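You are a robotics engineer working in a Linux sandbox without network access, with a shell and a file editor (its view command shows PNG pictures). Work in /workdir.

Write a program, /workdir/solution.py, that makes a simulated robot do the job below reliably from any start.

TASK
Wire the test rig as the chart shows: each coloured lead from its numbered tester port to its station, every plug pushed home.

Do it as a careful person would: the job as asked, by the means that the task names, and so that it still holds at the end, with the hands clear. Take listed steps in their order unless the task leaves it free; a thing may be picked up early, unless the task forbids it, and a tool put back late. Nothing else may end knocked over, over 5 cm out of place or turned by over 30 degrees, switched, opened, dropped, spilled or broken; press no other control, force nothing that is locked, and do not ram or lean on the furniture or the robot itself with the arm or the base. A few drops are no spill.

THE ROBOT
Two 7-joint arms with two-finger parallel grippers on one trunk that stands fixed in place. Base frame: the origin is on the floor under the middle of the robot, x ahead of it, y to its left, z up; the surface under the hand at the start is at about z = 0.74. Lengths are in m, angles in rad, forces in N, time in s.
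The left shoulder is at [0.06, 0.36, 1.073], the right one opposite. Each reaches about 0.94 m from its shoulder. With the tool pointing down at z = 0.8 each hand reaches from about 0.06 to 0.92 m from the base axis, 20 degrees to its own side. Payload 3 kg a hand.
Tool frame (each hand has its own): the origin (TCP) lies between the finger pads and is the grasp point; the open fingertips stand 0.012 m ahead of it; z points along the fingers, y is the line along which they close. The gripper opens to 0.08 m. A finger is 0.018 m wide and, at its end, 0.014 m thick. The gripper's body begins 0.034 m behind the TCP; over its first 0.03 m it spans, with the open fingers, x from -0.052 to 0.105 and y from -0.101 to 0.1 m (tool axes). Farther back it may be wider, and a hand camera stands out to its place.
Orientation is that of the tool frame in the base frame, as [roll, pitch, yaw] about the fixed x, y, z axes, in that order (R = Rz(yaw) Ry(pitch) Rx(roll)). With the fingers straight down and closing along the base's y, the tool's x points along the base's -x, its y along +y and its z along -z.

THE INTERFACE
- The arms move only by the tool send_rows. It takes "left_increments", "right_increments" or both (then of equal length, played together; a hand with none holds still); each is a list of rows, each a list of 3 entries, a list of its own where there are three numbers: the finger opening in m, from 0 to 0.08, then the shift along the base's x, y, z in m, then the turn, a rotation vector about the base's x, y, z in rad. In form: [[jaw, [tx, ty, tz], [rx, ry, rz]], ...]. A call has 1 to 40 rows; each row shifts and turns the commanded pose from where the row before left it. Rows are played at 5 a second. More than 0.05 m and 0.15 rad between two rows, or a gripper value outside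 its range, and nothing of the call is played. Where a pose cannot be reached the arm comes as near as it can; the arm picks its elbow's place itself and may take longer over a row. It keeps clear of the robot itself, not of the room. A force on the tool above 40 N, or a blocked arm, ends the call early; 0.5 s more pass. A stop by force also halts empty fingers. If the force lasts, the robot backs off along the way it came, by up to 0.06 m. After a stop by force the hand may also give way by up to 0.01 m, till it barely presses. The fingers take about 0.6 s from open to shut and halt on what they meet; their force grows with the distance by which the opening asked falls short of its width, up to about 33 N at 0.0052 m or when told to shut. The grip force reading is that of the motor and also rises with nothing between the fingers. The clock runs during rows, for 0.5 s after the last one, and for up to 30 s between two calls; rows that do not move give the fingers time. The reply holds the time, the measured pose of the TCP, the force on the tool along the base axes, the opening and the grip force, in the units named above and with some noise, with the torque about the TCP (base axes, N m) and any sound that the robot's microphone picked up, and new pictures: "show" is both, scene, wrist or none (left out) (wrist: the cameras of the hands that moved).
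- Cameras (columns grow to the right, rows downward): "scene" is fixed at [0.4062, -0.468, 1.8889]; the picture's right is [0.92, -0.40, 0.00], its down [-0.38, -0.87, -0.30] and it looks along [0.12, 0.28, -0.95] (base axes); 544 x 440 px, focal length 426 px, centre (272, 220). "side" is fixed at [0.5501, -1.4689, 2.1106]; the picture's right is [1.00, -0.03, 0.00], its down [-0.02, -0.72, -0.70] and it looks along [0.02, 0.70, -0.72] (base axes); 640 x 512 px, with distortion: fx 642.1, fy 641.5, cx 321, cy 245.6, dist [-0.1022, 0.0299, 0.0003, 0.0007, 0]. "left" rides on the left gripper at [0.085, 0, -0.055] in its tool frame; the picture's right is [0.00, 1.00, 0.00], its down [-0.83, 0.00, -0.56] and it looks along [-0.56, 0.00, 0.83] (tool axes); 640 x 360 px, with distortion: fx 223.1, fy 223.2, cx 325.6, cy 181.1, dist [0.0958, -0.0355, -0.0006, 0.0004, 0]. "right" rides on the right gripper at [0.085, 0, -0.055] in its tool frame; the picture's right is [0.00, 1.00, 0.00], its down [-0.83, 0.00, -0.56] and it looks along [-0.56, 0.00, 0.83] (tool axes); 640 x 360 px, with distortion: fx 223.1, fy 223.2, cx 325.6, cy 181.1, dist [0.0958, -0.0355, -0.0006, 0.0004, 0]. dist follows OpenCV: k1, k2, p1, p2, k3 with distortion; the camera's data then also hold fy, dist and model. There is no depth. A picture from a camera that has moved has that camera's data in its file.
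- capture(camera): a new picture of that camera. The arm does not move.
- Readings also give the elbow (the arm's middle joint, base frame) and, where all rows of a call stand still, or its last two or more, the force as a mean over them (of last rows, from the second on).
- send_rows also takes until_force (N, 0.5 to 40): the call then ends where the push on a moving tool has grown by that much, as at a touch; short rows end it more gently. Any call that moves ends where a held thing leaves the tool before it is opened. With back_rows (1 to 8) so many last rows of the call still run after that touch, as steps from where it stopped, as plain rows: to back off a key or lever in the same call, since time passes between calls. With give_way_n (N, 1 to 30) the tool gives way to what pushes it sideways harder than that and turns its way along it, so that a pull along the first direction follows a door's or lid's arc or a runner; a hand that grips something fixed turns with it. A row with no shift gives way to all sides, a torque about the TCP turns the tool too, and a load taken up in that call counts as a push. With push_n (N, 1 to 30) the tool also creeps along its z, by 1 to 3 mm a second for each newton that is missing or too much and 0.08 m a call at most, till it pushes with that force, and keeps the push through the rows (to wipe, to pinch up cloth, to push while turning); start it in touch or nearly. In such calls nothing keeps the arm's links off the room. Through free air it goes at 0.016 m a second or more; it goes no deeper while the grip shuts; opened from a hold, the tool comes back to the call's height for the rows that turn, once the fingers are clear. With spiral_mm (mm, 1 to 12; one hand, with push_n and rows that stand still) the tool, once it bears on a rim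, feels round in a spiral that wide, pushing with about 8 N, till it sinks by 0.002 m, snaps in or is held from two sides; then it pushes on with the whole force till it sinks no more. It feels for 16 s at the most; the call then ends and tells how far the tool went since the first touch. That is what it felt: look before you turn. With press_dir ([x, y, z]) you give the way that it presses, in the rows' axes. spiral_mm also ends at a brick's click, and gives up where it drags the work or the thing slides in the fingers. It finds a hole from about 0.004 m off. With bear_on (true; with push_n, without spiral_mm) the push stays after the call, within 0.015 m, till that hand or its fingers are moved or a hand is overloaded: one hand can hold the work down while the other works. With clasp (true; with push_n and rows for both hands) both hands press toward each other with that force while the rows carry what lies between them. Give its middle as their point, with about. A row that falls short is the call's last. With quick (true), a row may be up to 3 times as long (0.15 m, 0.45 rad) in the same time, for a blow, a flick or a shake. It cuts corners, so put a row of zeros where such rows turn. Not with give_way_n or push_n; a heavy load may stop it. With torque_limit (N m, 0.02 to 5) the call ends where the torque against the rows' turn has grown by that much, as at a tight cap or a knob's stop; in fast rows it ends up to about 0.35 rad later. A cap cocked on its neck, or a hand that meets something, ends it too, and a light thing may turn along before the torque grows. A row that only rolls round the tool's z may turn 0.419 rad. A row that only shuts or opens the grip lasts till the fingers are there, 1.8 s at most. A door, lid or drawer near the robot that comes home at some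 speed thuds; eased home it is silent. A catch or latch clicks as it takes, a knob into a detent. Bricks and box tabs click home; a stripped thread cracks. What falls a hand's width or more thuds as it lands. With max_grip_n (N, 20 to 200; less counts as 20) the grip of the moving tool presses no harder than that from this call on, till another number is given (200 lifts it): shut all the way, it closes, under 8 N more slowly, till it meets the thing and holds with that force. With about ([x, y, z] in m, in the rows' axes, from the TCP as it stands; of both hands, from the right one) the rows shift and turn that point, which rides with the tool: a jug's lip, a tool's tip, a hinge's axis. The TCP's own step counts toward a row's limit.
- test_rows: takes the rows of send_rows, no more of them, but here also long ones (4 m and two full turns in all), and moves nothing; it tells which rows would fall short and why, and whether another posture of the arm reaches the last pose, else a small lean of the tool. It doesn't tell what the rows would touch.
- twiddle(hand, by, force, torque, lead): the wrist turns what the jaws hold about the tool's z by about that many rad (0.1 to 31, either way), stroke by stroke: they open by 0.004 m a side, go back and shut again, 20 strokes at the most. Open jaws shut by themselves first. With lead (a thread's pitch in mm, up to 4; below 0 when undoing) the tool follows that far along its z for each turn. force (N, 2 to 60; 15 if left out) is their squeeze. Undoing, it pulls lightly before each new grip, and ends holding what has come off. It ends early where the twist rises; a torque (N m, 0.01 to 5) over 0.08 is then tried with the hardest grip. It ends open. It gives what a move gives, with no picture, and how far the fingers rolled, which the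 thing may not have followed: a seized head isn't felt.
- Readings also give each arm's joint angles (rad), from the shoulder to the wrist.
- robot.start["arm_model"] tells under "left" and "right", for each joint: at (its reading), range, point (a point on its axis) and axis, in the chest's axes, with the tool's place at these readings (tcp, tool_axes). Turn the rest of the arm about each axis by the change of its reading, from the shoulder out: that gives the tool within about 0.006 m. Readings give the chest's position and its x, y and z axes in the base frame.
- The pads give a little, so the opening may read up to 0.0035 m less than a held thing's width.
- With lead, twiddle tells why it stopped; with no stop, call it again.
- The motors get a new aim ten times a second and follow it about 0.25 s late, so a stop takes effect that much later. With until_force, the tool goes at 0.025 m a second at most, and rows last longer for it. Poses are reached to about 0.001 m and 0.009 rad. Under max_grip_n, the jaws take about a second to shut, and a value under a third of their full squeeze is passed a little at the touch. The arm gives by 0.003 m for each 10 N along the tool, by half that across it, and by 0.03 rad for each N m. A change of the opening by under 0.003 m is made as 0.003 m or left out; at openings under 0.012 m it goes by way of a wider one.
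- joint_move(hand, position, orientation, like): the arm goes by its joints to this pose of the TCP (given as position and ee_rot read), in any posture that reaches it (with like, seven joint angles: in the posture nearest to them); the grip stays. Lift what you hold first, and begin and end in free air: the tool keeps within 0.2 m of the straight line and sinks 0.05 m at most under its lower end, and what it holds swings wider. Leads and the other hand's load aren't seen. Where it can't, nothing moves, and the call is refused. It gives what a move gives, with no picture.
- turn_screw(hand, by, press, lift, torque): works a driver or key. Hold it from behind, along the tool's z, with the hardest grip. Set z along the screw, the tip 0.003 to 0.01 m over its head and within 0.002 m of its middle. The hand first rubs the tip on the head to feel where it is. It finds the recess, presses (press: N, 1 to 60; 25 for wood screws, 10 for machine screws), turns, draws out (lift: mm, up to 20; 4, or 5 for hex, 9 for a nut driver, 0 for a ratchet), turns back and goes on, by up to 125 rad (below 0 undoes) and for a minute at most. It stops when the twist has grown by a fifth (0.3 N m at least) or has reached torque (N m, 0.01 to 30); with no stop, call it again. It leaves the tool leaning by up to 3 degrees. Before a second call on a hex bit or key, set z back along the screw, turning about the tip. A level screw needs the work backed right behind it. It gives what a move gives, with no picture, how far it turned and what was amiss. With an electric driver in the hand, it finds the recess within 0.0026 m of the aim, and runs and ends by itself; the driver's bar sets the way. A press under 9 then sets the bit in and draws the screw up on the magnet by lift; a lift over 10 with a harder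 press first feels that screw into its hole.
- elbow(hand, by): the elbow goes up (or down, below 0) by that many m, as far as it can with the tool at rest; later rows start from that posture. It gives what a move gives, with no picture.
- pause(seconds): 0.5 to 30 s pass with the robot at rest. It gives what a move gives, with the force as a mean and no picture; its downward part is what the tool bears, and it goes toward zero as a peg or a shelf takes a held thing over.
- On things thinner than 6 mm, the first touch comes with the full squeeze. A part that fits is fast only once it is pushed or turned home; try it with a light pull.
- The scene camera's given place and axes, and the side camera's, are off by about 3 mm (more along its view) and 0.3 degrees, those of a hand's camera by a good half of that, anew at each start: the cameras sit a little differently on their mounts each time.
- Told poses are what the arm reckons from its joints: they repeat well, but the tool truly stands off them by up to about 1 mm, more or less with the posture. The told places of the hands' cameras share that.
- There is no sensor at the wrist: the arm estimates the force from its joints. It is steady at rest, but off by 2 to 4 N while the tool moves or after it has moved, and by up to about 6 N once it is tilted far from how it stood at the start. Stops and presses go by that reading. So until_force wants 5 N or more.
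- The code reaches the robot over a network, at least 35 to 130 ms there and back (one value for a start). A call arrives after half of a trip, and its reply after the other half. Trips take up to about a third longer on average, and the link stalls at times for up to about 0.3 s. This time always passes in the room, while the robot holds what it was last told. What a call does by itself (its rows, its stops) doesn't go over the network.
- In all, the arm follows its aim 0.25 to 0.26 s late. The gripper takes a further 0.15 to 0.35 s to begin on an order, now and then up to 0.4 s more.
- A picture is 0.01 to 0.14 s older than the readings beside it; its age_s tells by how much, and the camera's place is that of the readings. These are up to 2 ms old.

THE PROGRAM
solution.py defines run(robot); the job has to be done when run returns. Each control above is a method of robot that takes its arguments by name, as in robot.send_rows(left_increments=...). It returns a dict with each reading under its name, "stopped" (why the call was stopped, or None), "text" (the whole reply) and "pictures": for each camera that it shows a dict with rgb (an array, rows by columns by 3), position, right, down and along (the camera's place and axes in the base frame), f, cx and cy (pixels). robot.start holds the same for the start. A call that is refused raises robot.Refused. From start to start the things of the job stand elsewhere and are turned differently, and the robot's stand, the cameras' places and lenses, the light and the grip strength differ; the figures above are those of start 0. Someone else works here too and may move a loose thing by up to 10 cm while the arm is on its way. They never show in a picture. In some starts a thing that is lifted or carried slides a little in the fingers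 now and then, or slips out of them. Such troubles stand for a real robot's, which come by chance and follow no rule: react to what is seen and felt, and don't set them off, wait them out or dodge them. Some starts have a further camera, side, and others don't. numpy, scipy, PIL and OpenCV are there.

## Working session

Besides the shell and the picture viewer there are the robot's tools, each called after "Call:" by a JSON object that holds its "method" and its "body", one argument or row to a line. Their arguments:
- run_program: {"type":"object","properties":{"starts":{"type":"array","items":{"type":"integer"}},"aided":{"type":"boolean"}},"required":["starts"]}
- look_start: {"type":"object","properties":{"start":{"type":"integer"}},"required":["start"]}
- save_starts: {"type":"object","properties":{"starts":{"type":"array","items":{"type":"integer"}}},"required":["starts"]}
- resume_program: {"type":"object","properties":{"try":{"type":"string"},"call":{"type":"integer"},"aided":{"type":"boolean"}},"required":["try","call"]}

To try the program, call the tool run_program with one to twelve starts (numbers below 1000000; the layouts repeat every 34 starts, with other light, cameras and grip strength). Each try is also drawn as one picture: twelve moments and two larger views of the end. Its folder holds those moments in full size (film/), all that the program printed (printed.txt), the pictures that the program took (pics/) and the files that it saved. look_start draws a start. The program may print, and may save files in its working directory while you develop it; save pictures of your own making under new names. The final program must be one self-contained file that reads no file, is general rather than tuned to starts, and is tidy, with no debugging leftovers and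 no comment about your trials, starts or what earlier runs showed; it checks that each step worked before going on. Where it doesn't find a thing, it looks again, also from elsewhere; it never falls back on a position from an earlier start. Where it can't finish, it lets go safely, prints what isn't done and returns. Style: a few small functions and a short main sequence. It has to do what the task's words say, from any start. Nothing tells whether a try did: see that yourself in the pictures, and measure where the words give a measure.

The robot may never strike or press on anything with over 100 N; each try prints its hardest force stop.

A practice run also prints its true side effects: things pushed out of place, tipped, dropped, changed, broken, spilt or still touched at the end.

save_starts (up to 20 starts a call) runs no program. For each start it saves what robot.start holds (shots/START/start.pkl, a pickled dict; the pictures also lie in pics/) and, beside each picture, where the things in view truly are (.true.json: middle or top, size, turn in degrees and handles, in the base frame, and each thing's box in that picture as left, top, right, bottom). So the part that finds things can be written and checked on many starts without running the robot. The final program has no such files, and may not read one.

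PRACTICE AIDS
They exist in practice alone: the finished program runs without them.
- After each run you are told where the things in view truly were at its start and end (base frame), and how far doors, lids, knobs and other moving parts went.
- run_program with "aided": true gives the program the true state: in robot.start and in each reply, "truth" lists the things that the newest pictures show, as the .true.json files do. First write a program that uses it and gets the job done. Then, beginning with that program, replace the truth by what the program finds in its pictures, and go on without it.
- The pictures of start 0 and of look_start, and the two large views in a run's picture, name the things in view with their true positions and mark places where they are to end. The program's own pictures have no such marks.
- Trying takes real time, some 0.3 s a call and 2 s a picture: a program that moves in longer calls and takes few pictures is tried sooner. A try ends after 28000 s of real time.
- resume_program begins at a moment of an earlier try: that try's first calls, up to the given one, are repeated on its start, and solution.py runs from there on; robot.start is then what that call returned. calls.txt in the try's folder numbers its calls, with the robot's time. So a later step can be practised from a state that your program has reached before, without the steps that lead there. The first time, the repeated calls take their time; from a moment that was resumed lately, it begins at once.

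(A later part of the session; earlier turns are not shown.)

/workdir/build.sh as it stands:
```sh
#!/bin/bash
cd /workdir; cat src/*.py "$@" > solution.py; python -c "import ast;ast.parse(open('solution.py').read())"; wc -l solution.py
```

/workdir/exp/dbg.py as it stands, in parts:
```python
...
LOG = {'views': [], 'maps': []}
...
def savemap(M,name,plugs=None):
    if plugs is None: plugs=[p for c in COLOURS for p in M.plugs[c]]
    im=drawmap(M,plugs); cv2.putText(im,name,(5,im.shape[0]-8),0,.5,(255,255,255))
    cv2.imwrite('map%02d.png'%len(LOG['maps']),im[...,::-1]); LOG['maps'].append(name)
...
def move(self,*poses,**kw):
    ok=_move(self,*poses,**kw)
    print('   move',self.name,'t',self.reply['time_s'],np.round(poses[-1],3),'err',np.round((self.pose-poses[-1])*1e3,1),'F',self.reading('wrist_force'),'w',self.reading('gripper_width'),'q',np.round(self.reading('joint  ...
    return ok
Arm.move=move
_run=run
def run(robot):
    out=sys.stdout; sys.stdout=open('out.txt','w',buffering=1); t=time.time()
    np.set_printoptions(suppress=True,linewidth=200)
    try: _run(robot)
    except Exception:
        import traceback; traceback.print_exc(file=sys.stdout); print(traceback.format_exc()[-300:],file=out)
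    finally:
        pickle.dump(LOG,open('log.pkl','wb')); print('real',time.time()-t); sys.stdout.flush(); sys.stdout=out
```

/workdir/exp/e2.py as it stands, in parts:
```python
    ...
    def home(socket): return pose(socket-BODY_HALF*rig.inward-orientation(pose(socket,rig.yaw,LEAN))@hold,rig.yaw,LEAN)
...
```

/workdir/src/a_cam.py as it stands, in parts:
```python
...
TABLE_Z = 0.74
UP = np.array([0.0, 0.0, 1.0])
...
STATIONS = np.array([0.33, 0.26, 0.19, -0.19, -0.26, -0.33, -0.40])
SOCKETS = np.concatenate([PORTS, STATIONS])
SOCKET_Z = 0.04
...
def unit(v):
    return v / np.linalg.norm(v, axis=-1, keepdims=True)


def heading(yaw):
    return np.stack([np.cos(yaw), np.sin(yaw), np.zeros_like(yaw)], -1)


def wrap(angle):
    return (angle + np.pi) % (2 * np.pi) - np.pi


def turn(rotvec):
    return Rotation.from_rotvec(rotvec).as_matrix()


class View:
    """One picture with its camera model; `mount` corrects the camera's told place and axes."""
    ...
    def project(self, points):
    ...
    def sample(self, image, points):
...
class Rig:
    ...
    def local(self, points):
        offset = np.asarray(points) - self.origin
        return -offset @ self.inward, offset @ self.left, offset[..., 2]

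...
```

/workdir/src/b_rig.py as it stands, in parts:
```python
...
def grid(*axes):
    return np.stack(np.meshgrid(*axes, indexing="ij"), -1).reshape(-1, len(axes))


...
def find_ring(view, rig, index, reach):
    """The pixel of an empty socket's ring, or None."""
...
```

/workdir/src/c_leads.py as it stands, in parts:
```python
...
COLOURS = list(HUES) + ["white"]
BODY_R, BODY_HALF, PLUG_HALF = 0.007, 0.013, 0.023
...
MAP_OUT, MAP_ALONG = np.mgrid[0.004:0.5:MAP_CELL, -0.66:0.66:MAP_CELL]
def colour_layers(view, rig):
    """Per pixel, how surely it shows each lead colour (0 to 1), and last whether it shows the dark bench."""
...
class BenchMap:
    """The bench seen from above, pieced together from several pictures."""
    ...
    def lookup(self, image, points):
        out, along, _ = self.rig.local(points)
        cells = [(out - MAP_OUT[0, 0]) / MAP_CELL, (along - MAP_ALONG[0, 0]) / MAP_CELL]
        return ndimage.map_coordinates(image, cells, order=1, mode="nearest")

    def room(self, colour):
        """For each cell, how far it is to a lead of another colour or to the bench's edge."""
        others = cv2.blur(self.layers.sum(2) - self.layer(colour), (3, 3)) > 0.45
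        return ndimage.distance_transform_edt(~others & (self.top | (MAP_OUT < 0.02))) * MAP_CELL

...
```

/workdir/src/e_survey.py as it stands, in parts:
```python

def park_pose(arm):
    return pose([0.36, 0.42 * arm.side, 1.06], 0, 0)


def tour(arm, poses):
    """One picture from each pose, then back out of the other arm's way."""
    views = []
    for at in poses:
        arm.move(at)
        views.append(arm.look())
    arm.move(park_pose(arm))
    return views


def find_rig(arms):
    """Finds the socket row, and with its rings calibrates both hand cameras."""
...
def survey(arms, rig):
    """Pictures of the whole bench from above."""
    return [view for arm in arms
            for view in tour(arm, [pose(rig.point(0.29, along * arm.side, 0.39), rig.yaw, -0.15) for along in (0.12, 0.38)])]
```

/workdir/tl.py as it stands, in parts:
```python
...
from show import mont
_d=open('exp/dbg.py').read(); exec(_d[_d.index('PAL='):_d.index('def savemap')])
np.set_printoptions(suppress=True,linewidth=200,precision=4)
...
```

View /workdir/v/b.png

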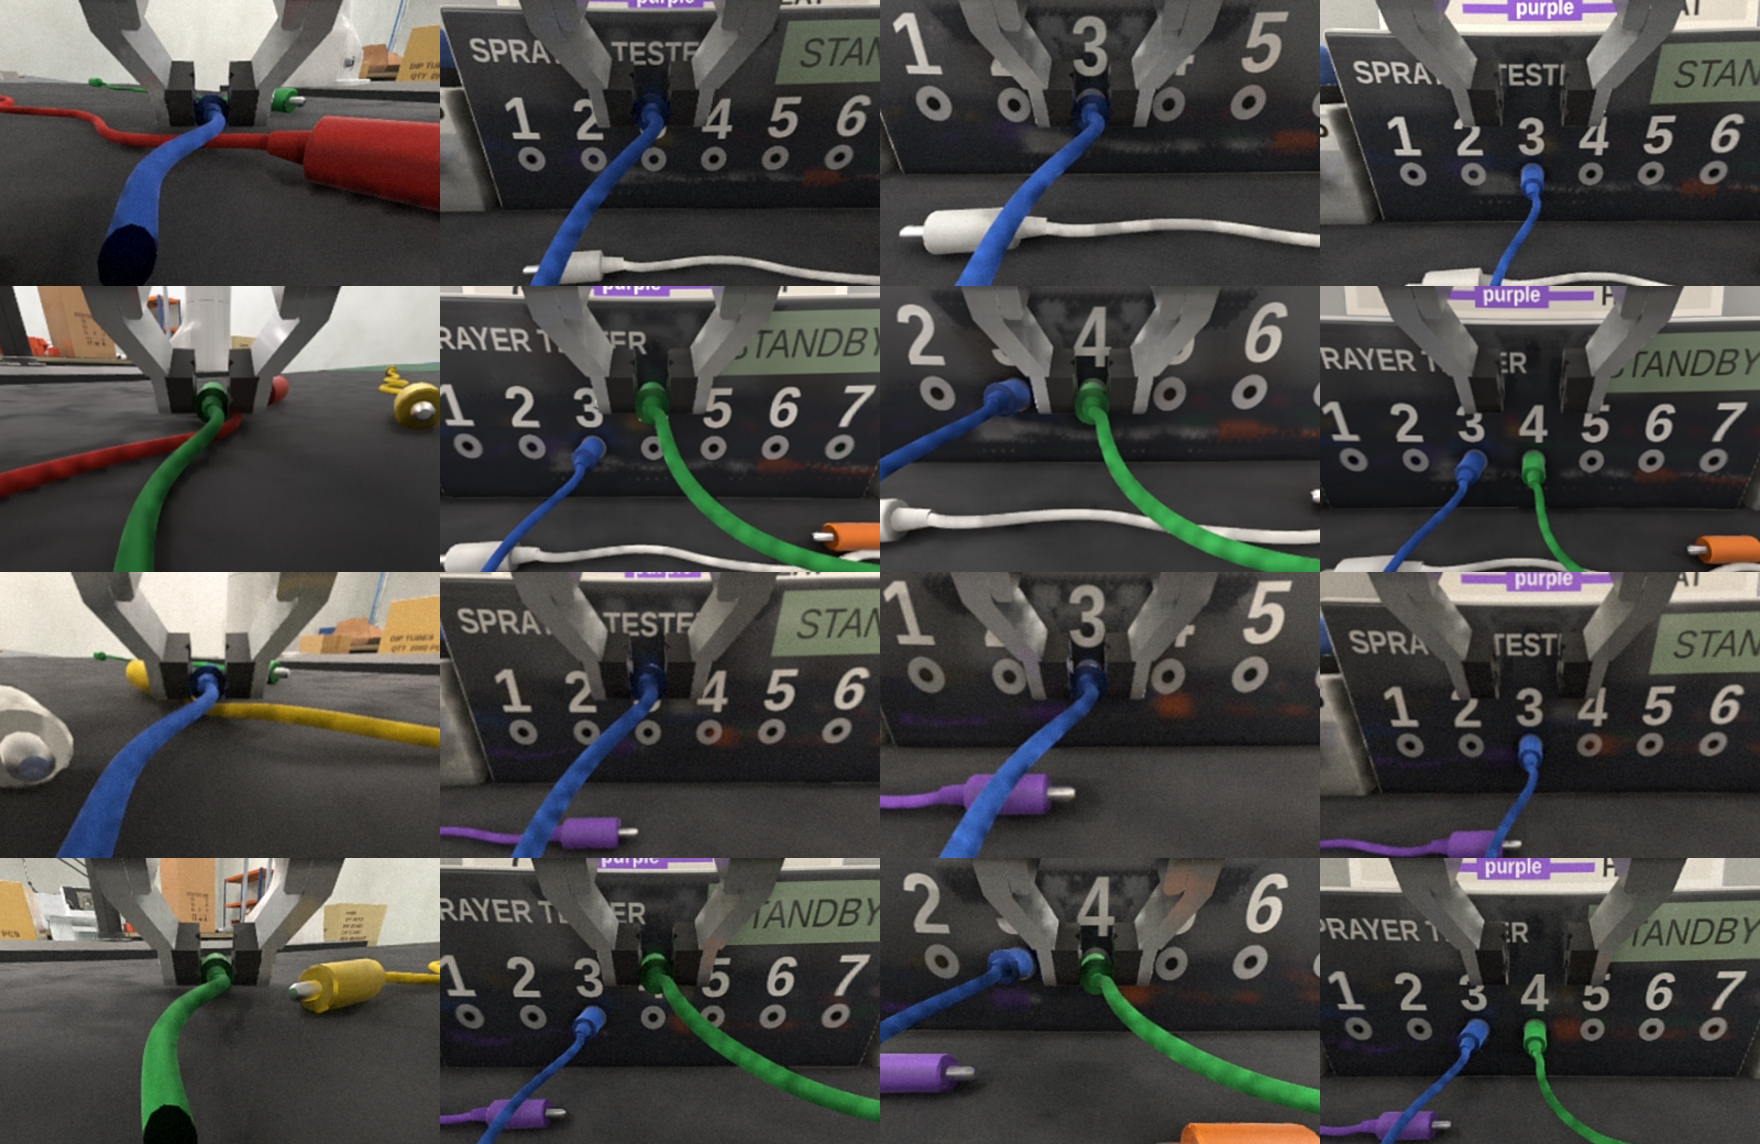

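```bash
cd /workdir; cat > src/d_arm.py <<'EOF'


DOWN = np.diag([-1.0, 1.0, -1.0])
OPEN = 0.08


class Trouble(Exception):
    """A step did not go as planned; the bench has to be looked at again."""


def pose(position, yaw, lean):
    """A hand pose: the fingers point down, leaning by `lean` toward the heading `yaw`."""
    return np.array([*position, yaw, lean], float)


def orientation(at):
    return turn(at[3] * UP) @ turn([0, -at[4], 0]) @ DOWN


def shifted(at, ahead=0.0, up=0.0, lean=None):
    return pose(at[:3] + ahead * heading(at[3]) + up * UP, at[3], at[4] if lean is None else lean)


class Arm:
    def __init__(self, robot, name):
        self.robot, self.name = robot, name
        self.side = 1 if name == "left" else -1
        self.shoulder = np.array(robot.start["chest position"]) + robot.start["arm_model"][name]["point"][0]
        self.home = pose(self.shoulder + [0.3, 0.06 * self.side, 0], 0, 0)
        self.jaw, self.mount, self.picked_at = OPEN, np.zeros(6), None
        self.note(robot.start)

    def note(self, reply):
        self.reply = reply
        self.axes = Rotation.from_euler("xyz", self.reading("ee_rot")).as_matrix()
        yaw = np.arctan2(-self.axes[0, 1], self.axes[1, 1])
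        self.pose = pose(self.reading("position"), self.facing(yaw), -np.arcsin(self.axes[2, 0]))

    def reading(self, name):
        return np.array(self.reply[f"{self.name}_{name}"])

    def facing(self, yaw):
        """That heading, counted the way round that suits this arm's wrist."""
        return wrap(yaw + 0.8 * self.side) - 0.8 * self.side

    def rows(self, poses, step, twist):
        path = [self.pose]
        for goal in poses:
            way = goal - path[-1]
            count = int(max(np.linalg.norm(way[:3]) / step, np.linalg.norm(way[3:]) / twist)) + 1
            path += list(np.linspace(path[-1], goal, count + 1)[1:])
        axes = [self.axes] + [orientation(at) for at in path[1:]]
        return [[self.jaw, (b - a)[:3].tolist(), Rotation.from_matrix(new @ old.T).as_rotvec().tolist()]
                for a, b, old, new in zip(path, path[1:], axes, axes[1:])]

    def send(self, rows, **options):
        self.note(self.robot.send_rows(**{f"{self.name}_increments": rows}, **options))

    def rest(self, rows, first=np.zeros(3), **options):
        """Stand still for some rows, after one small shift if `first` gives it."""
        shifts = [first.tolist()] + [[0, 0, 0]] * (rows - 1)
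        self.send([[self.jaw, shift, [0, 0, 0]] for shift in shifts], **options)

    def grip(self, opening):
        self.jaw = opening
        self.rest(3)
        return float(self.reading("gripper_width"))

    def look(self):
        self.rest(1, show="wrist")
        return View(self.reply["pictures"][self.name], self.name, (self.pose[:3], self.axes), self.mount)

    def reaches(self, *poses):
        try:
            reply = self.robot.test_rows(**{f"{self.name}_increments": self.rows(poses, 0.3, 0.8)})
        except self.robot.Refused:
            return False
        return not any("fall short" in key for key in reply)

    def move(self, *poses, step=0.045, **options):
        """Go through the poses; tells whether the last one was reached."""
        rows = self.rows(poses, step, 0.12)
        for first in range(0, len(rows), 40):
            self.send(rows[first:first + 40], **options)
            if self.reply["stopped"]:
                return False
        miss = abs(self.pose - poses[-1])
        return miss[:3].max() < 0.006 and miss[3:].max() < 0.05

    def go(self, *poses, **options):
        if not self.move(*poses, **options):
            raise Trouble(self.reply["stopped"] or "the arm fell short")

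    def settle(self, at):
        for _ in range(3):
            self.go(at, step=0.015)
            if abs(self.pose - at)[1:3].max() < 0.0005:
                break

    def travel(self, goal, *onward, step=0.045):
        """Cross free air to `goal` and arrive in a relaxed posture, from which the arm can go on."""
        if self.reaches(goal, *onward) and self.move(goal, step=step):
            if abs(self.reading("joint angles")[[2, 4]]).max() < 1.2:
                return
        x, y, _ = goal[:3] - self.shoulder
        swing = -np.arctan2(y, x)
        angles = Rotation.from_matrix(orientation(goal)).as_euler("xyz")
        try:
            self.note(self.robot.joint_move(hand=self.name, position=goal[:3].tolist(), orientation=angles.tolist(),
                                            like=[swing, -0.3, 0, 2.4, 0, 1.1, swing + goal[3]]))
        except self.robot.Refused:
            self.go(goal, step=step)

    def park(self):
        self.jaw = OPEN
        self.travel(self.home)
EOF
python - <<'EOF'
s=open('src/e_survey.py').read()
s=s.replace('''def park_pose(arm):
    return pose([0.36, 0.42 * arm.side, 1.06], 0, 0)


''','').replace('arm.move(park_pose(arm))','arm.park()').replace('rig.yaw, -0.15)','rig.yaw, -0.1)')
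s+='''

def plug_state(views, rig, index, colour):
    """Whether a socket's plug is "home", sticks out "proud" of it, or is "missing"."""
    view = min(views, key=lambda v: np.linalg.norm(v.position - rig.socket(index)))
    toward = unit(np.cross(rig.inward, np.cross(view.position - rig.socket(index), rig.inward)))
    ridge = rig.point(np.array([0.003, 0.012, 0.016]), SOCKETS[index], SOCKET_Z) + BODY_R * toward
    front, *middle = view.sample(view.rgb, ridge).astype(float)
    shown = view.sample(colour_layers(view, rig)[..., COLOURS.index(colour)].copy(), ridge[1:])
    if shown.min() < 0.5 or find_ring(view, rig, index, 0.003) is not None:
        return "missing"
    return "home" if np.linalg.norm(front - middle[0]) < 0.3 * np.linalg.norm(middle[0]) else "proud"


def socket_views(arms, rig):
    """Steep close pictures of the whole socket row."""
    stands = {1: (0.08, 0.26), -1: (-0.06, -0.22, -0.36)}
    return [view for arm in arms
            for view in tour(arm, [pose(rig.point(0.06, along, 0.17), rig.yaw, -0.05) for along in stands[arm.side]])]
'''
open('src/e_survey.py','w').write(s)
EOF
cat > src/g_hands.py <<'EOF'


LEAN = np.radians(30)
GRIP_BACK, GRIP_ABOVE = 0.011, 0.010
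PLUG_GAP, CORD_GAP = 0.026, 0.018
LEAD_LENGTH, HANG = 0.38, 0.39
GUARD = {"until_force": 7}


def skimming(point, yaw, lean):
    """The pose in which the fingertips just clear the bench."""
    return pose([*point[:2], TABLE_Z + 0.012 * np.cos(lean) + 0.009 * np.sin(lean) + 0.0014], yaw, lean)


def plug_grasp(arm, plug):
    """The leaning grasp on a plug's rear that lets the hand push it all the way home."""
    at = pose(plug.centre - GRIP_BACK * heading(plug.yaw) + GRIP_ABOVE * UP, arm.facing(plug.yaw), LEAN)
    at[2] = max(at[2], skimming(at, at[3], LEAN)[2])
    return at


def overlook(grasp):
    return shifted(grasp, 0.02, 0.09, 0.1)


def way_in(grasp):
    return [shifted(grasp, 0, 0.22, 0.1), overlook(grasp), shifted(grasp, 0, 0.045), grasp]


def way_up(grasp):
    """Peels a loose lead off the bench till it hangs from the hand."""
    return [shifted(grasp, 0, 0.03), shifted(grasp, -0.02, 0.1, 0.1), shifted(grasp, -0.12, HANG - 0.02, 0.1)]


def take_hold(arm, grasp, widths):
    """Feel down to the grasp and shut the fingers on something of the expected width."""
    arm.go(shifted(grasp, 0, 0.018), step=0.02)
    arm.move(grasp, step=0.002, **GUARD)
    if arm.pose[2] > grasp[2] + 0.003:
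        raise Trouble("something lies under the fingers")
    if not widths[0] < arm.grip(0.0) < widths[1]:
        arm.grip(PLUG_GAP)
        raise Trouble("the fingers did not close on the lead alone")
    arm.picked_at = grasp


def let_go(arm, opening=PLUG_GAP):
    arm.grip(opening)
    arm.picked_at = None


def withdraw(arm):
    """Rise clear of the bench and the rig, then park."""
    if arm.pose[2] < TABLE_Z + 0.2:
        arm.move(shifted(arm.pose, -0.005, 0.04), shifted(arm.pose, -0.05, TABLE_Z + 0.24 - arm.pose[2], 0.1))
    arm.park()


def put_back(arm):
    """Lay whatever the hand still holds where it was picked up."""
    if arm.picked_at is not None and arm.reading("gripper_width") > 0.001:
        arm.move(shifted(arm.picked_at, 0, 0.08, 0.2), shifted(arm.picked_at, 0, 0.02), step=0.02)
        arm.move(shifted(arm.picked_at, 0, 0.003), step=0.003, **GUARD)
    let_go(arm)


def pick_plug(arm, rig, plug):
    """Look closely at a plug and grasp it; gives the place of its centre in the tool frame."""
    arm.jaw = PLUG_GAP
    arm.go(*way_in(plug_grasp(arm, plug))[:2])
    views = []
    for spread in (0.0002, 0.001):
        views.append(arm.look())
        plug = refit(views, rig, plug, [0.02, 0.02, spread, 0.5])
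        if plug.score < 0.7:
            raise Trouble("the plug is not where it was seen")
        arm.go(shifted(plug_grasp(arm, plug), 0, 0.045))
    take_hold(arm, plug_grasp(arm, plug), (0.0115, 0.0145))
    return arm.axes.T @ (plug.centre - arm.pose[:3]) * [1, 0, 1]


def pinch_lead(arm, rig, colour, grasp, gap):
    """Check from close by that the lead still lies there, and pinch it."""
    arm.jaw = gap
    arm.go(*way_in(grasp)[:2])
    view = arm.look()
    across = np.linspace(-0.012, 0.012, 25)[:, None] * np.cross(UP, heading(grasp[3]))
    layer = colour_layers(view, rig)[..., COLOURS.index(colour)].copy()
    shown = view.sample(layer, [*grasp[:2], TABLE_Z + 0.004] + across)
    if shown.sum() < 2:
        raise Trouble("the lead is not where it was seen")
    grasp = pose(grasp[:3] + np.average(across, 0, shown), *grasp[3:])
    arm.go(shifted(grasp, 0, 0.045))
    take_hold(arm, grasp, (0.001, 0.0145))


def rake(arm, rig, out, along):
    """Draw leads that lie too close to the rig into the open with the shut fingertips."""
    arm.grip(0.0)
    start, upright, end = rake_stroke(rig, out, along)
    arm.go(shifted(start, -0.06, 0.16), shifted(start, -0.03, 0.03), shifted(start, 0, 0.018))
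    arm.move(start, step=0.002, **GUARD)
    lift = max(0.0, arm.pose[2] - start[2] - 0.002)
    arm.move(shifted(upright, 0, lift), end, step=0.015)


def rake_stroke(rig, out, along):
    return [skimming(rig.point(o, along), rig.yaw, lean) for o, lean in ((out, LEAN), (out + 0.06, 0.15), (0.25, 0.15))]


def seated_pose(rig, socket, hold):
    """Where the hand stands when the plug that it holds is home."""
    at = pose(socket - BODY_HALF * rig.inward, rig.yaw, LEAN)
    at[:3] -= orientation(at) @ hold
    return at


def stand_off(seated):
    return shifted(seated, -0.035, 0.035)


def sight_socket(view, rig, index):
    """The socket's place as a close picture shows it."""
    socket, pixel = rig.socket(index), find_ring(view, rig, index, 0.004)
    if pixel is None:
        return socket
    plane = np.array([rig.left, UP])
    shift = optimize.least_squares(lambda p: view.project(socket + p @ plane) - pixel, [0, 0], x_scale=0.001).x
    return socket + shift @ plane


def push(arm, rig, seated, idle, rim=np.inf):
    """Press on in small steps; tells whether the plug snapped home. Gives up early on a hard stop `rim` short of home."""
    snapped = "snap" in arm.reply.get("heard", "")
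    for _ in range(16):
        arm.rest(3, 0.0015 * rig.inward)
        snapped |= "snap" in arm.reply.get("heard", "")
        if arm.reply["stopped"]:
            return snapped
        force = (idle - arm.reading("mean force")) @ rig.inward
        short = (seated - arm.pose)[:3] @ rig.inward
        if force > (14 if snapped or short > rim else 23) or short < -0.004:
            break
    arm.rest(1, -max(force, 0) / 3000 * rig.inward)
    return snapped


def insert(arm, rig, index, hold):
    """From the stand-off, push the held plug home in a socket, feeling for the hole if the pin meets the rim."""
    seated = seated_pose(rig, sight_socket(arm.look(), rig, index), hold)
    arm.go(shifted(seated, -0.025), step=0.02)
    arm.settle(shifted(seated, -0.013))
    arm.rest(2)
    idle = arm.reading("mean force")
    if not push(arm, rig, seated, idle, rim=0.007):
        arm.rest(5, push_n=9, spiral_mm=6, press_dir=rig.inward.tolist())
        if not push(arm, rig, seated, idle):
            arm.move(shifted(arm.pose, -0.025), shifted(seated, -0.1, 0.05), step=0.01)
            raise Trouble("the plug did not go home")
    let_go(arm, 0.022)
    arm.move(shifted(seated, -0.02, 0.02), step=0.015)


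def press_home(arm, rig, index):
    """Take a plug that sticks out of its socket by its strain relief and push it home."""
    seated = pose(rig.socket(index) - 0.034 * rig.inward + GRIP_ABOVE * UP, rig.yaw, LEAN)
    arm.jaw = CORD_GAP
    arm.go(shifted(seated, -0.08, 0.16), shifted(seated, -0.03, 0.03))
    arm.go(shifted(seated, -0.009), step=0.003, **GUARD)
    arm.grip(0.0)
    push(arm, rig, shifted(seated, 0.004), arm.reading("mean force"))
    let_go(arm, 0.022)
    arm.move(shifted(arm.pose, -0.02, 0.02), step=0.015)
EOF
cat > src/h_plan.py <<'EOF'


HAND = np.vstack([grid([-0.025, 0.025], np.linspace(-0.1, 0.1, 9), [-0.034, -0.1]),
                  grid([-0.009, 0.009], [-0.027, 0.027], [0.012, -0.01]),
                  grid([-0.052], [-0.016, 0.016], [-0.046, -0.082]),
                  grid([0.105], [-0.025, 0.025], [-0.047, -0.09]),
                  grid([-0.05, 0.06], [-0.06, 0.06], [-0.15])])
NOMINAL_HOLD = np.array([-0.0045, 0, 0.0142])
FRONT = 0.17


class Job:
    """What is known of the rig and of the work done so far."""

    def __init__(self, arms, rig, wiring):
        self.arms, self.rig, self.wiring = arms, rig, wiring
        self.seated = set()
        self.missed = []
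        self.random = np.random.default_rng(0)

    def open_sockets(self, colour):
        """The sockets that this lead still has to go into, the station first."""
        return [index for index in self.wiring[colour] if index not in self.seated]

    def arm_for(self, colour):
        return next(arm for arm in self.arms if arm.side * SOCKETS[self.wiring[colour][0]] > 0)

    def hand_fits(self, grasp):
        """Whether the hand stays clear of the rig and its plugs, there and in the close look before."""
        points = np.vstack([at[:3] + HAND @ orientation(at).T for at in (grasp, overlook(grasp))])
        out, along, up = self.rig.local(points)
        blocked = (out < 0.008) & (up < 0.19) & (along > STATIONS.min() - 0.045) & (along < STATIONS.max() + 0.045)
        for index in self.seated:
            blocked |= (out < 0.065) & (up < 0.06) & (abs(along - SOCKETS[index]) < 0.022)
        return not blocked.any()

    def doubt(self, grasp):
        """How often a grasp near this one has failed lately."""
        return sum(np.linalg.norm(grasp[:2] - spot[:2]) < 0.015 for spot in self.missed)


def finger_room(bench, room, grasp, gap):
    """How far the fingers, open by `gap`, stay from other leads when they come down."""
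    ahead, aside = grid(np.linspace(-0.009, 0.012, 6), np.linspace(-1, 1, 15) * (gap / 2 + 0.013)).T[..., None]
    forward = heading(grasp[3])
    return bench.lookup(room, grasp[:3] + ahead * forward + aside * np.cross(UP, forward)).min()


def crowding(bench, room, points):
    return np.clip(1 - bench.lookup(room, points) / 0.045, 0, 1) ** 2


def best_bearing(job, bench, colour, anchor, target):
    """The heading from socket `anchor`, on the side of socket `target`, in which the free plug has most room."""
    angles = np.radians(np.arange(20, 64, 4))
    yaws = job.rig.yaw + np.pi - np.sign(SOCKETS[target] - SOCKETS[anchor]) * angles
    spots = job.rig.socket(anchor) + np.array([0.35, 0.375])[:, None, None] * heading(yaws)
    cost = crowding(bench, bench.room(colour), spots).mean(0) + 0.1 * abs(angles - 0.85)
    return yaws[np.argmin(cost + 0.03 * job.random.random(len(yaws)))]


def best_lanes(job, bench, colour, arm):
    """Strokes (hang, lay) along which the arm can lay a lead in the open, within reach of the arm that plugs it."""
    rig, side, room = job.rig, arm.side, bench.room(colour)
    ends = np.arange(-0.1, 0.19, 0.04) if arm is job.arm_for(colour) else np.arange(-0.16, -0.07, 0.04)
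    lanes = grid(np.arange(0.22, 0.425, 0.01), ends)
    spots = np.array([-0.06, -0.04, -0.02, 0, 0.06, 0.12, 0.18, 0.24, 0.3, 0.32, 0.34, 0.36])
    cost = crowding(bench, room, rig.point(lanes[:, :1], side * (lanes[:, 1:] + spots))).mean(1)
    cost += 3 * np.maximum(0.28 - lanes[:, 0], 0) + 2 * np.maximum(lanes[:, 0] - 0.37, 0)
    yaw = rig.yaw - side * np.pi / 2
    return [(pose(rig.point(out, side * (end + 0.34), HANG - 0.01), yaw, 0), pose(rig.point(out, side * end, 0.026), yaw, 0))
            for out, end in lanes[np.argsort(cost + 0.03 * job.random.random(len(lanes)))[:5]]]


def plug_in(job, bench, colours):
    """Put one loose plug of these leads into its socket, if one can be grasped; tells whether it was tried."""
    options = []
    for colour in colours:
        arm, room = job.arm_for(colour), bench.room(colour)
        for plug in bench.plugs[colour]:
            grasp = plug_grasp(arm, plug)
            camera = shifted(grasp, -0.103)[:2]
            hemmed = any(np.linalg.norm(p.centre[:2] - camera) < 0.035 for ps in bench.plugs.values() for p in ps)
            spare = finger_room(bench, room, grasp, PLUG_GAP)
            if spare > 0.0005 and not hemmed and job.hand_fits(grasp) and job.doubt(grasp) < 2:
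                cost = job.rig.local(plug.centre)[0] - 20 * min(spare, 0.006) + job.doubt(grasp)
                options.append((cost + 0.02 * abs(grasp[3] + arm.side), arm, plug, grasp))
    for _, arm, plug, grasp in sorted(options, key=lambda option: option[0]):
        index, *other = job.open_sockets(plug.colour)
        arrival = stand_off(seated_pose(job.rig, job.rig.socket(index), NOMINAL_HOLD))
        swing = [shifted(grasp, 0, 0.03), shifted(grasp, -0.04, 0.09, 0.15), shifted(arrival, -0.06, 0.03, 0.15), arrival]
        if not arm.reaches(*way_in(grasp), *(way_up(grasp) if other else swing)):
            continue
        job.missed.append(grasp)
        hold = pick_plug(arm, job.rig, plug)
        if other:
            bearing = best_bearing(job, bench, plug.colour, index, other[0])
            above = job.rig.socket(index) + 0.33 * heading(bearing) + (HANG - SOCKET_Z) * UP
            arm.go(*way_up(arm.pose), step=0.03)
            arm.travel(pose(above, job.rig.yaw + 0.5 * arm.side, 0.2), arrival, step=0.03)
            arm.rest(5)
            arm.go(arrival, step=0.025)
        else:
            arm.go(*swing, step=0.025)
        insert(arm, job.rig, index, hold)
        job.seated.add(index)
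        return True
    return False


def pinches(job, bench, colour):
    """Places to pinch a lead as (cost, point, yaw, gap, distance from its loose plug), free ones near a plug first."""
    plugs, room = bench.plugs[colour], bench.room(colour)
    spots = [(plug.centre, plug.yaw, PLUG_GAP, 0.0) for plug in plugs]
    points, yaws = bench.cord(colour)
    for point, yaw in zip(points[::4], yaws[::4]):
        plug = min(plugs, key=lambda p: np.linalg.norm(p.centre - point), default=None)
        way = plug.centre - point if plug else 0.15 * job.rig.inward
        if np.linalg.norm(way) > 0.035:
            spots.append((point, yaw + np.pi * (way @ heading(yaw) < 0), CORD_GAP, np.linalg.norm(way)))
    for point, yaw, gap, distance in spots:
        grasp = skimming(point, yaw, 0)
        if job.hand_fits(grasp):
            spare = finger_room(bench, room, grasp, gap)
            cost = 3 * distance - 40 * min(spare, 0.006) + 2 * (spare < 0.0005) + (distance > 0.1) + job.doubt(grasp)
            yield cost, colour, point, yaw, gap, distance


def lay_out(job, bench, colours, limit):
    """Pinch one of these leads and lay it in the open, if that costs less than `limit`; tells whether it was tried."""
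    options = sorted((option for colour in colours for option in pinches(job, bench, colour)), key=lambda o: o[0])
    tested = []
    for cost, colour, point, yaw, gap, distance in options:
        if cost > limit or len(tested) > 10 or any(np.linalg.norm(point - spot) < 0.02 for spot in tested):
            continue
        tested.append(point)
        for arm in sorted(job.arms, key=lambda a: a is not job.arm_for(colour)):
            grasp = skimming(point, arm.facing(yaw), 0)
            tied = job.seated.intersection(job.wiring[colour])
            way = drag_way(job, bench, colour, arm, grasp, distance) if tied else way_up(grasp)
            if np.linalg.norm(point - arm.shoulder) < 0.86 and arm.reaches(*way_in(grasp), *way):
                job.missed.append(grasp)
                pinch_lead(arm, job.rig, colour, grasp, gap)
                if tied:
                    arm.move(*way, step=0.004, **GUARD)
                else:
                    arm.go(*way, step=0.03)
                    lay_in_lane(arm, best_lanes(job, bench, colour, arm))
                let_go(arm, gap)
                return True
    return False


def drag_way(job, bench, colour, arm, grasp, distance):
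    """A low way that draws the free end of a half-plugged lead into the open without pulling it taut."""
    (anchor,), (target,) = job.seated.intersection(job.wiring[colour]), job.open_sockets(colour)
    bearing = best_bearing(job, bench, colour, anchor, target)
    spot = job.rig.socket(anchor) + max(0.335 - 1.2 * distance, 0.16) * heading(bearing)
    end = skimming(spot, arm.facing(bearing) if distance < 0.1 else grasp[3], 0)
    return [shifted(grasp, -0.01, 0.05), pose(end[:3] + 0.05 * UP, (grasp[3] + end[3]) / 2, 0), shifted(end, 0, 0.012)]


def lay_in_lane(arm, lanes):
    hang, lay = next((lane for lane in lanes if arm.reaches(*lane)), lanes[0])
    arm.travel(hang, lay, step=0.03)
    arm.rest(5)
    arm.go(lay, step=0.025)


def rake_out(job, bench, colours):
    """Rake the middle of the lead that lies closest to the rig, starting from a bare spot behind it."""
    cords = [np.array(job.rig.local(bench.cord(colour)[0])[:2]).T for colour in colours]
    cord = min(cords, key=lambda c: c[:, 0].mean())
    middle, room = np.median(cord[:, 1]), bench.room(None)

    def cost(spot):
        start = rake_stroke(job.rig, *spot)[0]
        return abs(spot[1] - middle) - 20 * min(finger_room(bench, room, start, 0), 0.004) + 0.1 * job.doubt(start)

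    spots = [(max(out - back, 0.027), along) for out, along in cord[::3] for back in (0.016, 0.03) if out > 0.022]
    for spot in sorted(spots, key=cost)[:30:5]:
        stroke = rake_stroke(job.rig, *spot)
        for arm in sorted(job.arms, key=lambda a: np.linalg.norm(a.shoulder - stroke[0][:3])):
            if arm.reaches(shifted(stroke[0], -0.06, 0.16), *stroke):
                job.missed.append(stroke[0])
                rake(arm, job.rig, *spot)
                return True
    return False


def in_front(bench, colour):
    """Whether a loose lead lies where the plugged leads will hang."""
    zone = (MAP_OUT < FRONT) & (MAP_ALONG > STATIONS.min() - 0.06) & (MAP_ALONG < STATIONS.max() + 0.06)
    return (cv2.blur(bench.layer(colour), (3, 3))[zone] > 0.6).sum() > 40


def work_on(job, bench, colours):
    """Take the most useful next step on these unfinished leads; tells whether there was one."""
    begun = [colour for colour in colours if len(job.open_sockets(colour)) == 1]
    fresh = [colour for colour in colours if colour not in begun]
    hindering = [colour for colour in fresh if in_front(bench, colour)]
    if hindering and not job.seated:
        if lay_out(job, bench, hindering, 0.9) or rake_out(job, bench, hindering):
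            return True
    return any(plug_in(job, bench, group) or lay_out(job, bench, group, np.inf) for group in (begun, hindering, fresh))
EOF
cat > src/z_main.py <<'EOF'


STEPS = 70


def attempt(job, action, *arguments):
    """Run one step; whatever comes of it, end with empty hands and parked arms."""
    try:
        done = action(*arguments)
        job.missed = job.missed[-1:]
    except Trouble as trouble:
        print(f"Trying anew: {trouble}")
        done = True
        for arm in job.arms:
            put_back(arm)
    for arm in job.arms:
        if np.linalg.norm(arm.pose - arm.home) > 0.05:
            withdraw(arm)
    return done


def check_sockets(job):
    """Look at every plug that should be in; press home any that stick out. Tells whether all were home."""
    views = socket_views(job.arms, job.rig)
    sound = True
    for colour, sockets in job.wiring.items():
        for index in job.seated.intersection(sockets):
            state = plug_state(views, job.rig, index, colour)
            sound &= state == "home"
            if state == "missing":
                job.seated.remove(index)
            elif state == "proud":
                attempt(job, press_home, job.arm_for(colour), job.rig, index)
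    return sound


def run(robot):
    arms = [Arm(robot, "left"), Arm(robot, "right")]
    rig = find_rig(arms)
    job = Job(arms, rig, {'red':(8,0),'white':(7,1),'blue':(9,2),'green':(11,3),'orange':(10,4),'yellow':(12,5),'purple':(13,6)})
    for _ in range(STEPS):
        todo = [colour for colour in job.wiring if job.open_sockets(colour)]
        if not todo:
            check_sockets(job)
            break
        bench = BenchMap(survey(arms, rig), rig)
        if not attempt(job, work_on, job, bench, todo):
            break
    print("Not done:", todo)
EOF
python - <<'EOF'
s=open('src/c_leads.py').read()
s=s.replace('''        """For each cell, how far it is to a lead of another colour or to the bench's edge."""
        others = cv2.blur(self.layers.sum(2) - self.layer(colour), (3, 3)) > 0.45''','''        """For each cell, how far it is to a lead of another colour or to the bench's edge."""
        others = cv2.blur(self.layers[..., [c != colour for c in COLOURS]].sum(2), (3, 3)) > 0.55''')
open('src/c_leads.py','w').write(s)
s=open('exp/dbg.py').read()
s=s.replace("_run=run","""def _t(): return LOG['views'][-1][4] if LOG['views'] else 0
def _calls(robot):
    for n in ('send_rows','joint_move','test_rows','elbow','capture'):
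        def w(f,n):
            def g(**k):
                r=f(**k); LOG['n']=LOG.get('n',0)+1
                if n=='test_rows':
                    if 'short' in r['text']: print('   test',list(k)[0][:5],r['text'][:110])
                elif n=='joint_move': print('   JOINT',k['hand'],r['time_s'],np.round(k['position'],3),np.round(r[k['hand']+'_joint angles'],1),r['stopped'] or '')
                elif 'spiral_mm' in k: print('   SPIRAL',r['text'][:300].replace('\\n',' | '))
                elif r.get('stopped') or r.get('heard') not in (None,'snap'): print('   !!',r['time_s'],(r['stopped'] or '')[:110],r.get('heard'))
                return r
            return g
        setattr(robot,n,w(getattr(robot,n),n))
_B=BenchMap.__init__
def B(self,views,rig):
    _B(self,views,rig); LOG['rig']=(*rig.origin,rig.yaw); name='%d t%.0f c%d'%(len(LOG['maps']),_t(),LOG.get('n',0)); print('MAP',name); savemap(self,name); LOG.setdefault('mapviews',[]).append(len(LOG['views']))
BenchMap.__init__=B
def _truth(arm,colour,centre):
    T=[np.array(t['centre']) for t in arm.reply.get('truth',[]) if t['name']==colour+' plug']
    return np.round((centre-min(T,key=lambda c:np.linalg.norm(c-centre)))*1e3,1) if T else None
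_pick=pick_plug
def pick_plug(arm,rig,plug):
    print('PICK',arm.name,plug.colour,np.round(rig.local(plug.centre),3),round(plug.yaw,2)); LOG.setdefault('fits',[]).append((len(LOG['views']),plug.colour,plug.centre,plug.yaw)); LOG['col']=plug.colour
    h=_pick(arm,rig,plug); print(' hold',np.round(h*1e3,1),'w',arm.reading('gripper_width'),'grip',arm.reading('gripper_force')); return h
_refit=refit
def refit(views,rig,plug,spread):
    p=_refit(views,rig,plug,spread); print(' fit',round(float(p.score),2),np.round((p.centre-plug.centre)*1e3,1),round(p.yaw-plug.yaw,2),'z',round(p.centre[2],4)); return p
_pinch=pinch_lead
def pinch_lead(arm,rig,colour,grasp,gap):
    print('PINCH',arm.name,colour,np.round(rig.local(grasp[:3]),3),round(grasp[3],2),gap); _pinch(arm,rig,colour,grasp,gap); print(' w',arm.reading('gripper_width'))
_rake=rake
def rake(arm,rig,out,along): print('RAKE',arm.name,out,along); _rake(arm,rig,out,along)
_ss=sight_socket
def sight_socket(view,rig,index):
    s=_ss(view,rig,index); print(' socket',index,np.round((s-rig.socket(index))*1e3,1)); LOG.setdefault('stand',[]).append((len(LOG['views'])-1,LOG['col'],index)); return s
_push=push
def push(arm,rig,seated,idle,**k):
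    tr=[]; rest=arm.rest
    def r(*a,**kw):
        rest(*a,**kw)
        if arm.name+'_mean force' in arm.reply: tr.append(((arm.pose-seated)[:3]*1e3,idle-arm.reading('mean force'),arm.reply.get('heard')))
    arm.rest=r
    try: ok=_push(arm,rig,seated,idle,**k)
    finally: del arm.rest
    print(' PUSH',ok,' '.join('%.1f:%.0f%s'%(p[0],f[0],'*' if h else '') for p,f,h in tr),'| yz',np.round(tr[-1][0][1:],1),'Fyz',np.round(tr[-1][1][1:],1),'w',arm.reading('gripper_width')); return ok
_ps=plug_state
def plug_state(views,rig,index,colour):
    s=_ps(views,rig,index,colour); print('STATE',index,colour,s); return s
_run=run""")
s=s.replace("try: _run(robot)","try: _calls(robot); _run(robot)")
s=s.replace("self.reply['stopped'] or '',self.reply.get('heard',''))","'' if ok else 'SHORT')")
open('exp/dbg.py','w').write(s)
EOF
./build.sh exp/dbg.py
```

```text
1043 solution.py
```

Call:
{"method": "run_program", "body": {
  "starts": [0,1,3,6],
  "aided": true
}}

```text
start 0: the program ran to its end; ended at 1882 s after 1138 calls; force stops 0; side effects: none; picture: runs/013_start0/film.png
truly, at the start (base frame, m): red lead middle [0.471, -0.27, 0.743]; red plug middle [0.481, -0.078, 0.747], turned 3.0 degrees; red plug middle [0.46, -0.461, 0.747], turned 171.0 degrees; white lead middle [0.53, -0.406, 0.743]; white plug middle [0.56, -0.217, 0.747], turned -5.0 degrees; white plug middle [0.499, -0.596, 0.747], turned 162.0 degrees; blue lead middle [0.589, 0.14, 0.743]; blue plug middle [0.586, 0.332, 0.747], turned 8.0 degrees; blue plug middle [0.591, -0.052, 0.747], turned 169.0 degrees; green lead middle [0.62, -0.454, 0.743]; green plug middle [0.626, -0.262, 0.747], turned 2.0 degrees; green plug middle [0.613, -0.645, 0.747], turned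 170.0 degrees; orange lead middle [0.639, -0.35, 0.743]; orange plug middle [0.646, -0.159, 0.747], turned 1.0 degrees; orange plug middle [0.63, -0.542, 0.747], turned 170.0 degrees; yellow lead middle [0.502, 0.008, 0.743]
truly, at the end (base frame, m): red lead middle [0.615, 0.049, 0.756]; red plug middle [0.709, 0.12, 0.781], turned 178.0 degrees; red plug middle [0.71, -0.02, 0.78], turned -91.0 degrees; white lead middle [0.634, 0.067, 0.763]; white plug middle [0.71, -0.06, 0.78], turned 89.0 degrees; white plug middle [0.709, 0.19, 0.781], turned 16.0 degrees; blue lead middle [0.622, -0.082, 0.763]; blue plug middle [0.629, -0.248, 0.749], turned 30.0 degrees; blue plug middle [0.709, 0.05, 0.781], turned 92.0 degrees; green lead middle [0.64, -0.27, 0.755]; green plug middle [0.71, -0.4, 0.78], turned 52.0 degrees; green plug middle [0.71, -0.14, 0.78], turned -89.0 degrees; orange lead middle [0.616, -0.243, 0.756]; orange plug middle [0.71, -0.18, 0.78], turned 107.0 degrees; orange plug middle [0.71, -0.33, 0.78], turned -98.0 degrees; yellow lead middle [0.634, -0.347, 0.758]

start 1: the program ran to its end; ended at 1704 s after 1100 calls; force stops 0; side effects: none; picture: runs/013_start1/film.png
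truly, at the start (base frame, m): red lead middle [0.527, -0.241, 0.743]; red plug middle [0.484, -0.055, 0.747], turned 19.0 degrees; red plug middle [0.57, -0.428, 0.747], turned -173.0 degrees; white lead middle [0.717, -0.203, 0.743]; white plug middle [0.706, -0.012, 0.747], turned 15.0 degrees; white plug middle [0.74, -0.394, 0.747], turned 174.0 degrees; blue lead middle [0.617, 0.15, 0.743]; blue plug middle [0.608, 0.341, 0.747], turned 9.0 degrees; blue plug middle [0.624, -0.042, 0.747], turned 170.0 degrees; green lead middle [0.646, -0.31, 0.743]; green plug middle [0.645, -0.119, 0.747], turned 4.0 degrees; green plug middle [0.646, -0.502, 0.747], turned 172.0 degrees; orange lead middle [0.729, -0.388, 0.744]; orange plug middle [0.724, -0.196, 0.747], turned 3.0 degrees; orange plug middle [0.741, -0.58, 0.747], turned 177.0 degrees; yellow lead middle [0.518, 0.124, 0.743]
truly, at the end (base frame, m): red lead middle [0.664, 0.099, 0.758]; red plug middle [0.76, 0.17, 0.78], turned -175.0 degrees; red plug middle [0.76, 0.03, 0.78], turned -92.0 degrees; white lead middle [0.687, 0.119, 0.758]; white plug middle [0.76, -0.01, 0.781], turned 96.0 degrees; white plug middle [0.76, 0.24, 0.78], turned 91.0 degrees; blue lead middle [0.665, 0.028, 0.759]; blue plug middle [0.76, -0.05, 0.78], turned 87.0 degrees; blue plug middle [0.76, 0.1, 0.78], turned -48.0 degrees; green lead middle [0.687, -0.223, 0.76]; green plug middle [0.76, -0.35, 0.78], turned 122.0 degrees; green plug middle [0.76, -0.09, 0.78], turned 92.0 degrees; orange lead middle [0.664, -0.201, 0.759]; orange plug middle [0.76, -0.13, 0.78], turned -88.0 degrees; orange plug middle [0.76, -0.28, 0.78], turned -90.0 degrees; yellow lead middle [0.683, -0.296, 0.756]

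start 3: the program ran to its end; ended at 1327 s after 911 calls; force stops 0; side effects: none; picture: runs/013_start3/film.png
truly, at the start (base frame, m): red lead middle [0.438, -0.212, 0.743]; red plug middle [0.448, -0.02, 0.747], turned 2.0 degrees; red plug middle [0.426, -0.403, 0.747], turned 171.0 degrees; white lead middle [0.54, -0.259, 0.743]; white plug middle [0.564, -0.069, 0.747], turned -3.0 degrees; white plug middle [0.515, -0.45, 0.747], turned 164.0 degrees; blue lead middle [0.69, 0.215, 0.743]; blue plug middle [0.682, 0.406, 0.747], turned 8.0 degrees; blue plug middle [0.696, 0.023, 0.747], turned 175.0 degrees; green lead middle [0.706, -0.336, 0.743]; green plug middle [0.683, -0.146, 0.747], turned 11.0 degrees; green plug middle [0.728, -0.527, 0.747], turned 178.0 degrees; orange lead middle [0.6, -0.153, 0.743]; orange plug middle [0.569, 0.036, 0.747], turned 13.0 degrees; orange plug middle [0.63, -0.343, 0.747], turned -178.0 degrees; yellow lead middle [0.477, 0.274, 0.743]
truly, at the end (base frame, m): red lead middle [0.614, 0.2, 0.755]; red plug middle [0.71, 0.27, 0.78], turned -18.0 degrees; red plug middle [0.709, 0.13, 0.779], turned -99.0 degrees; white lead middle [0.631, 0.215, 0.761]; white plug middle [0.71, 0.34, 0.78], turned 32.0 degrees; white plug middle [0.709, 0.09, 0.779], turned -102.0 degrees; blue lead middle [0.614, 0.129, 0.757]; blue plug middle [0.71, 0.2, 0.78], turned -87.0 degrees; blue plug middle [0.71, 0.05, 0.78], turned -97.0 degrees; green lead middle [0.639, -0.122, 0.758]; green plug middle [0.709, -0.25, 0.781], turned 172.0 degrees; green plug middle [0.71, 0.01, 0.779], turned 95.0 degrees; orange lead middle [0.615, -0.109, 0.759]; orange plug middle [0.71, -0.18, 0.78],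 turned 121.0 degrees; orange plug middle [0.71, -0.03, 0.78], turned 109.0 degrees; yellow lead middle [0.633, -0.196, 0.759]

start 6: the program ran to its end; ended at 3331 s after 2047 calls; force stops 0; side effects: none; picture: runs/013_start6/film.png
truly, at the start (base frame, m): red lead middle [0.617, -0.469, 0.743]; red plug middle [0.625, -0.277, 0.747], turned 9.0 degrees; red plug middle [0.633, -0.661, 0.747], turned 173.0 degrees; white lead middle [0.621, -0.421, 0.746]; white plug middle [0.676, -0.237, 0.747], turned -13.0 degrees; white plug middle [0.584, -0.609, 0.747], turned 165.0 degrees; blue lead middle [0.526, 0.151, 0.743]; blue plug middle [0.47, 0.335, 0.747], turned 13.0 degrees; blue plug middle [0.58, -0.033, 0.747], turned -162.0 degrees; green lead middle [0.657, -0.253, 0.743]; green plug middle [0.693, -0.065, 0.747], turned -8.0 degrees; green plug middle [0.619, -0.441, 0.747], turned -7.0 degrees; orange lead middle [0.66, -0.328, 0.744]; orange plug middle [0.674, -0.136, 0.747], turned -172.0 degrees; orange plug middle [0.661, -0.519, 0.747], turned 177.0 degrees; yellow lead middle [0.518, 0.111, 0.744]
truly, at the end (base frame, m): red lead middle [0.449, -0.127, 0.743]; red plug middle [0.455, -0.32, 0.747], turned -173.0 degrees; red plug middle [0.433, 0.064, 0.748], turned 58.0 degrees; white lead middle [0.362, -0.154, 0.744]; white plug middle [0.343, 0.037, 0.747], turned -176.0 degrees; white plug middle [0.368, -0.346, 0.748], turned -14.0 degrees; blue lead middle [0.456, 0.222, 0.743]; blue plug middle [0.557, 0.384, 0.747], turned 143.0 degrees; blue plug middle [0.383, 0.046, 0.748], turned -128.0 degrees; green lead middle [0.432, -0.423, 0.743]; green plug middle [0.403, -0.612, 0.747], turned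 162.0 degrees; green plug middle [0.432, -0.232, 0.748], turned 74.0 degrees; orange lead middle [0.35, -0.383, 0.744]; orange plug middle [0.388, -0.572, 0.747], turned -162.0 degrees; orange plug middle [0.323, -0.193, 0.748], turned 51.0 degrees; yellow lead middle [0.393, -0.46, 0.747]
```

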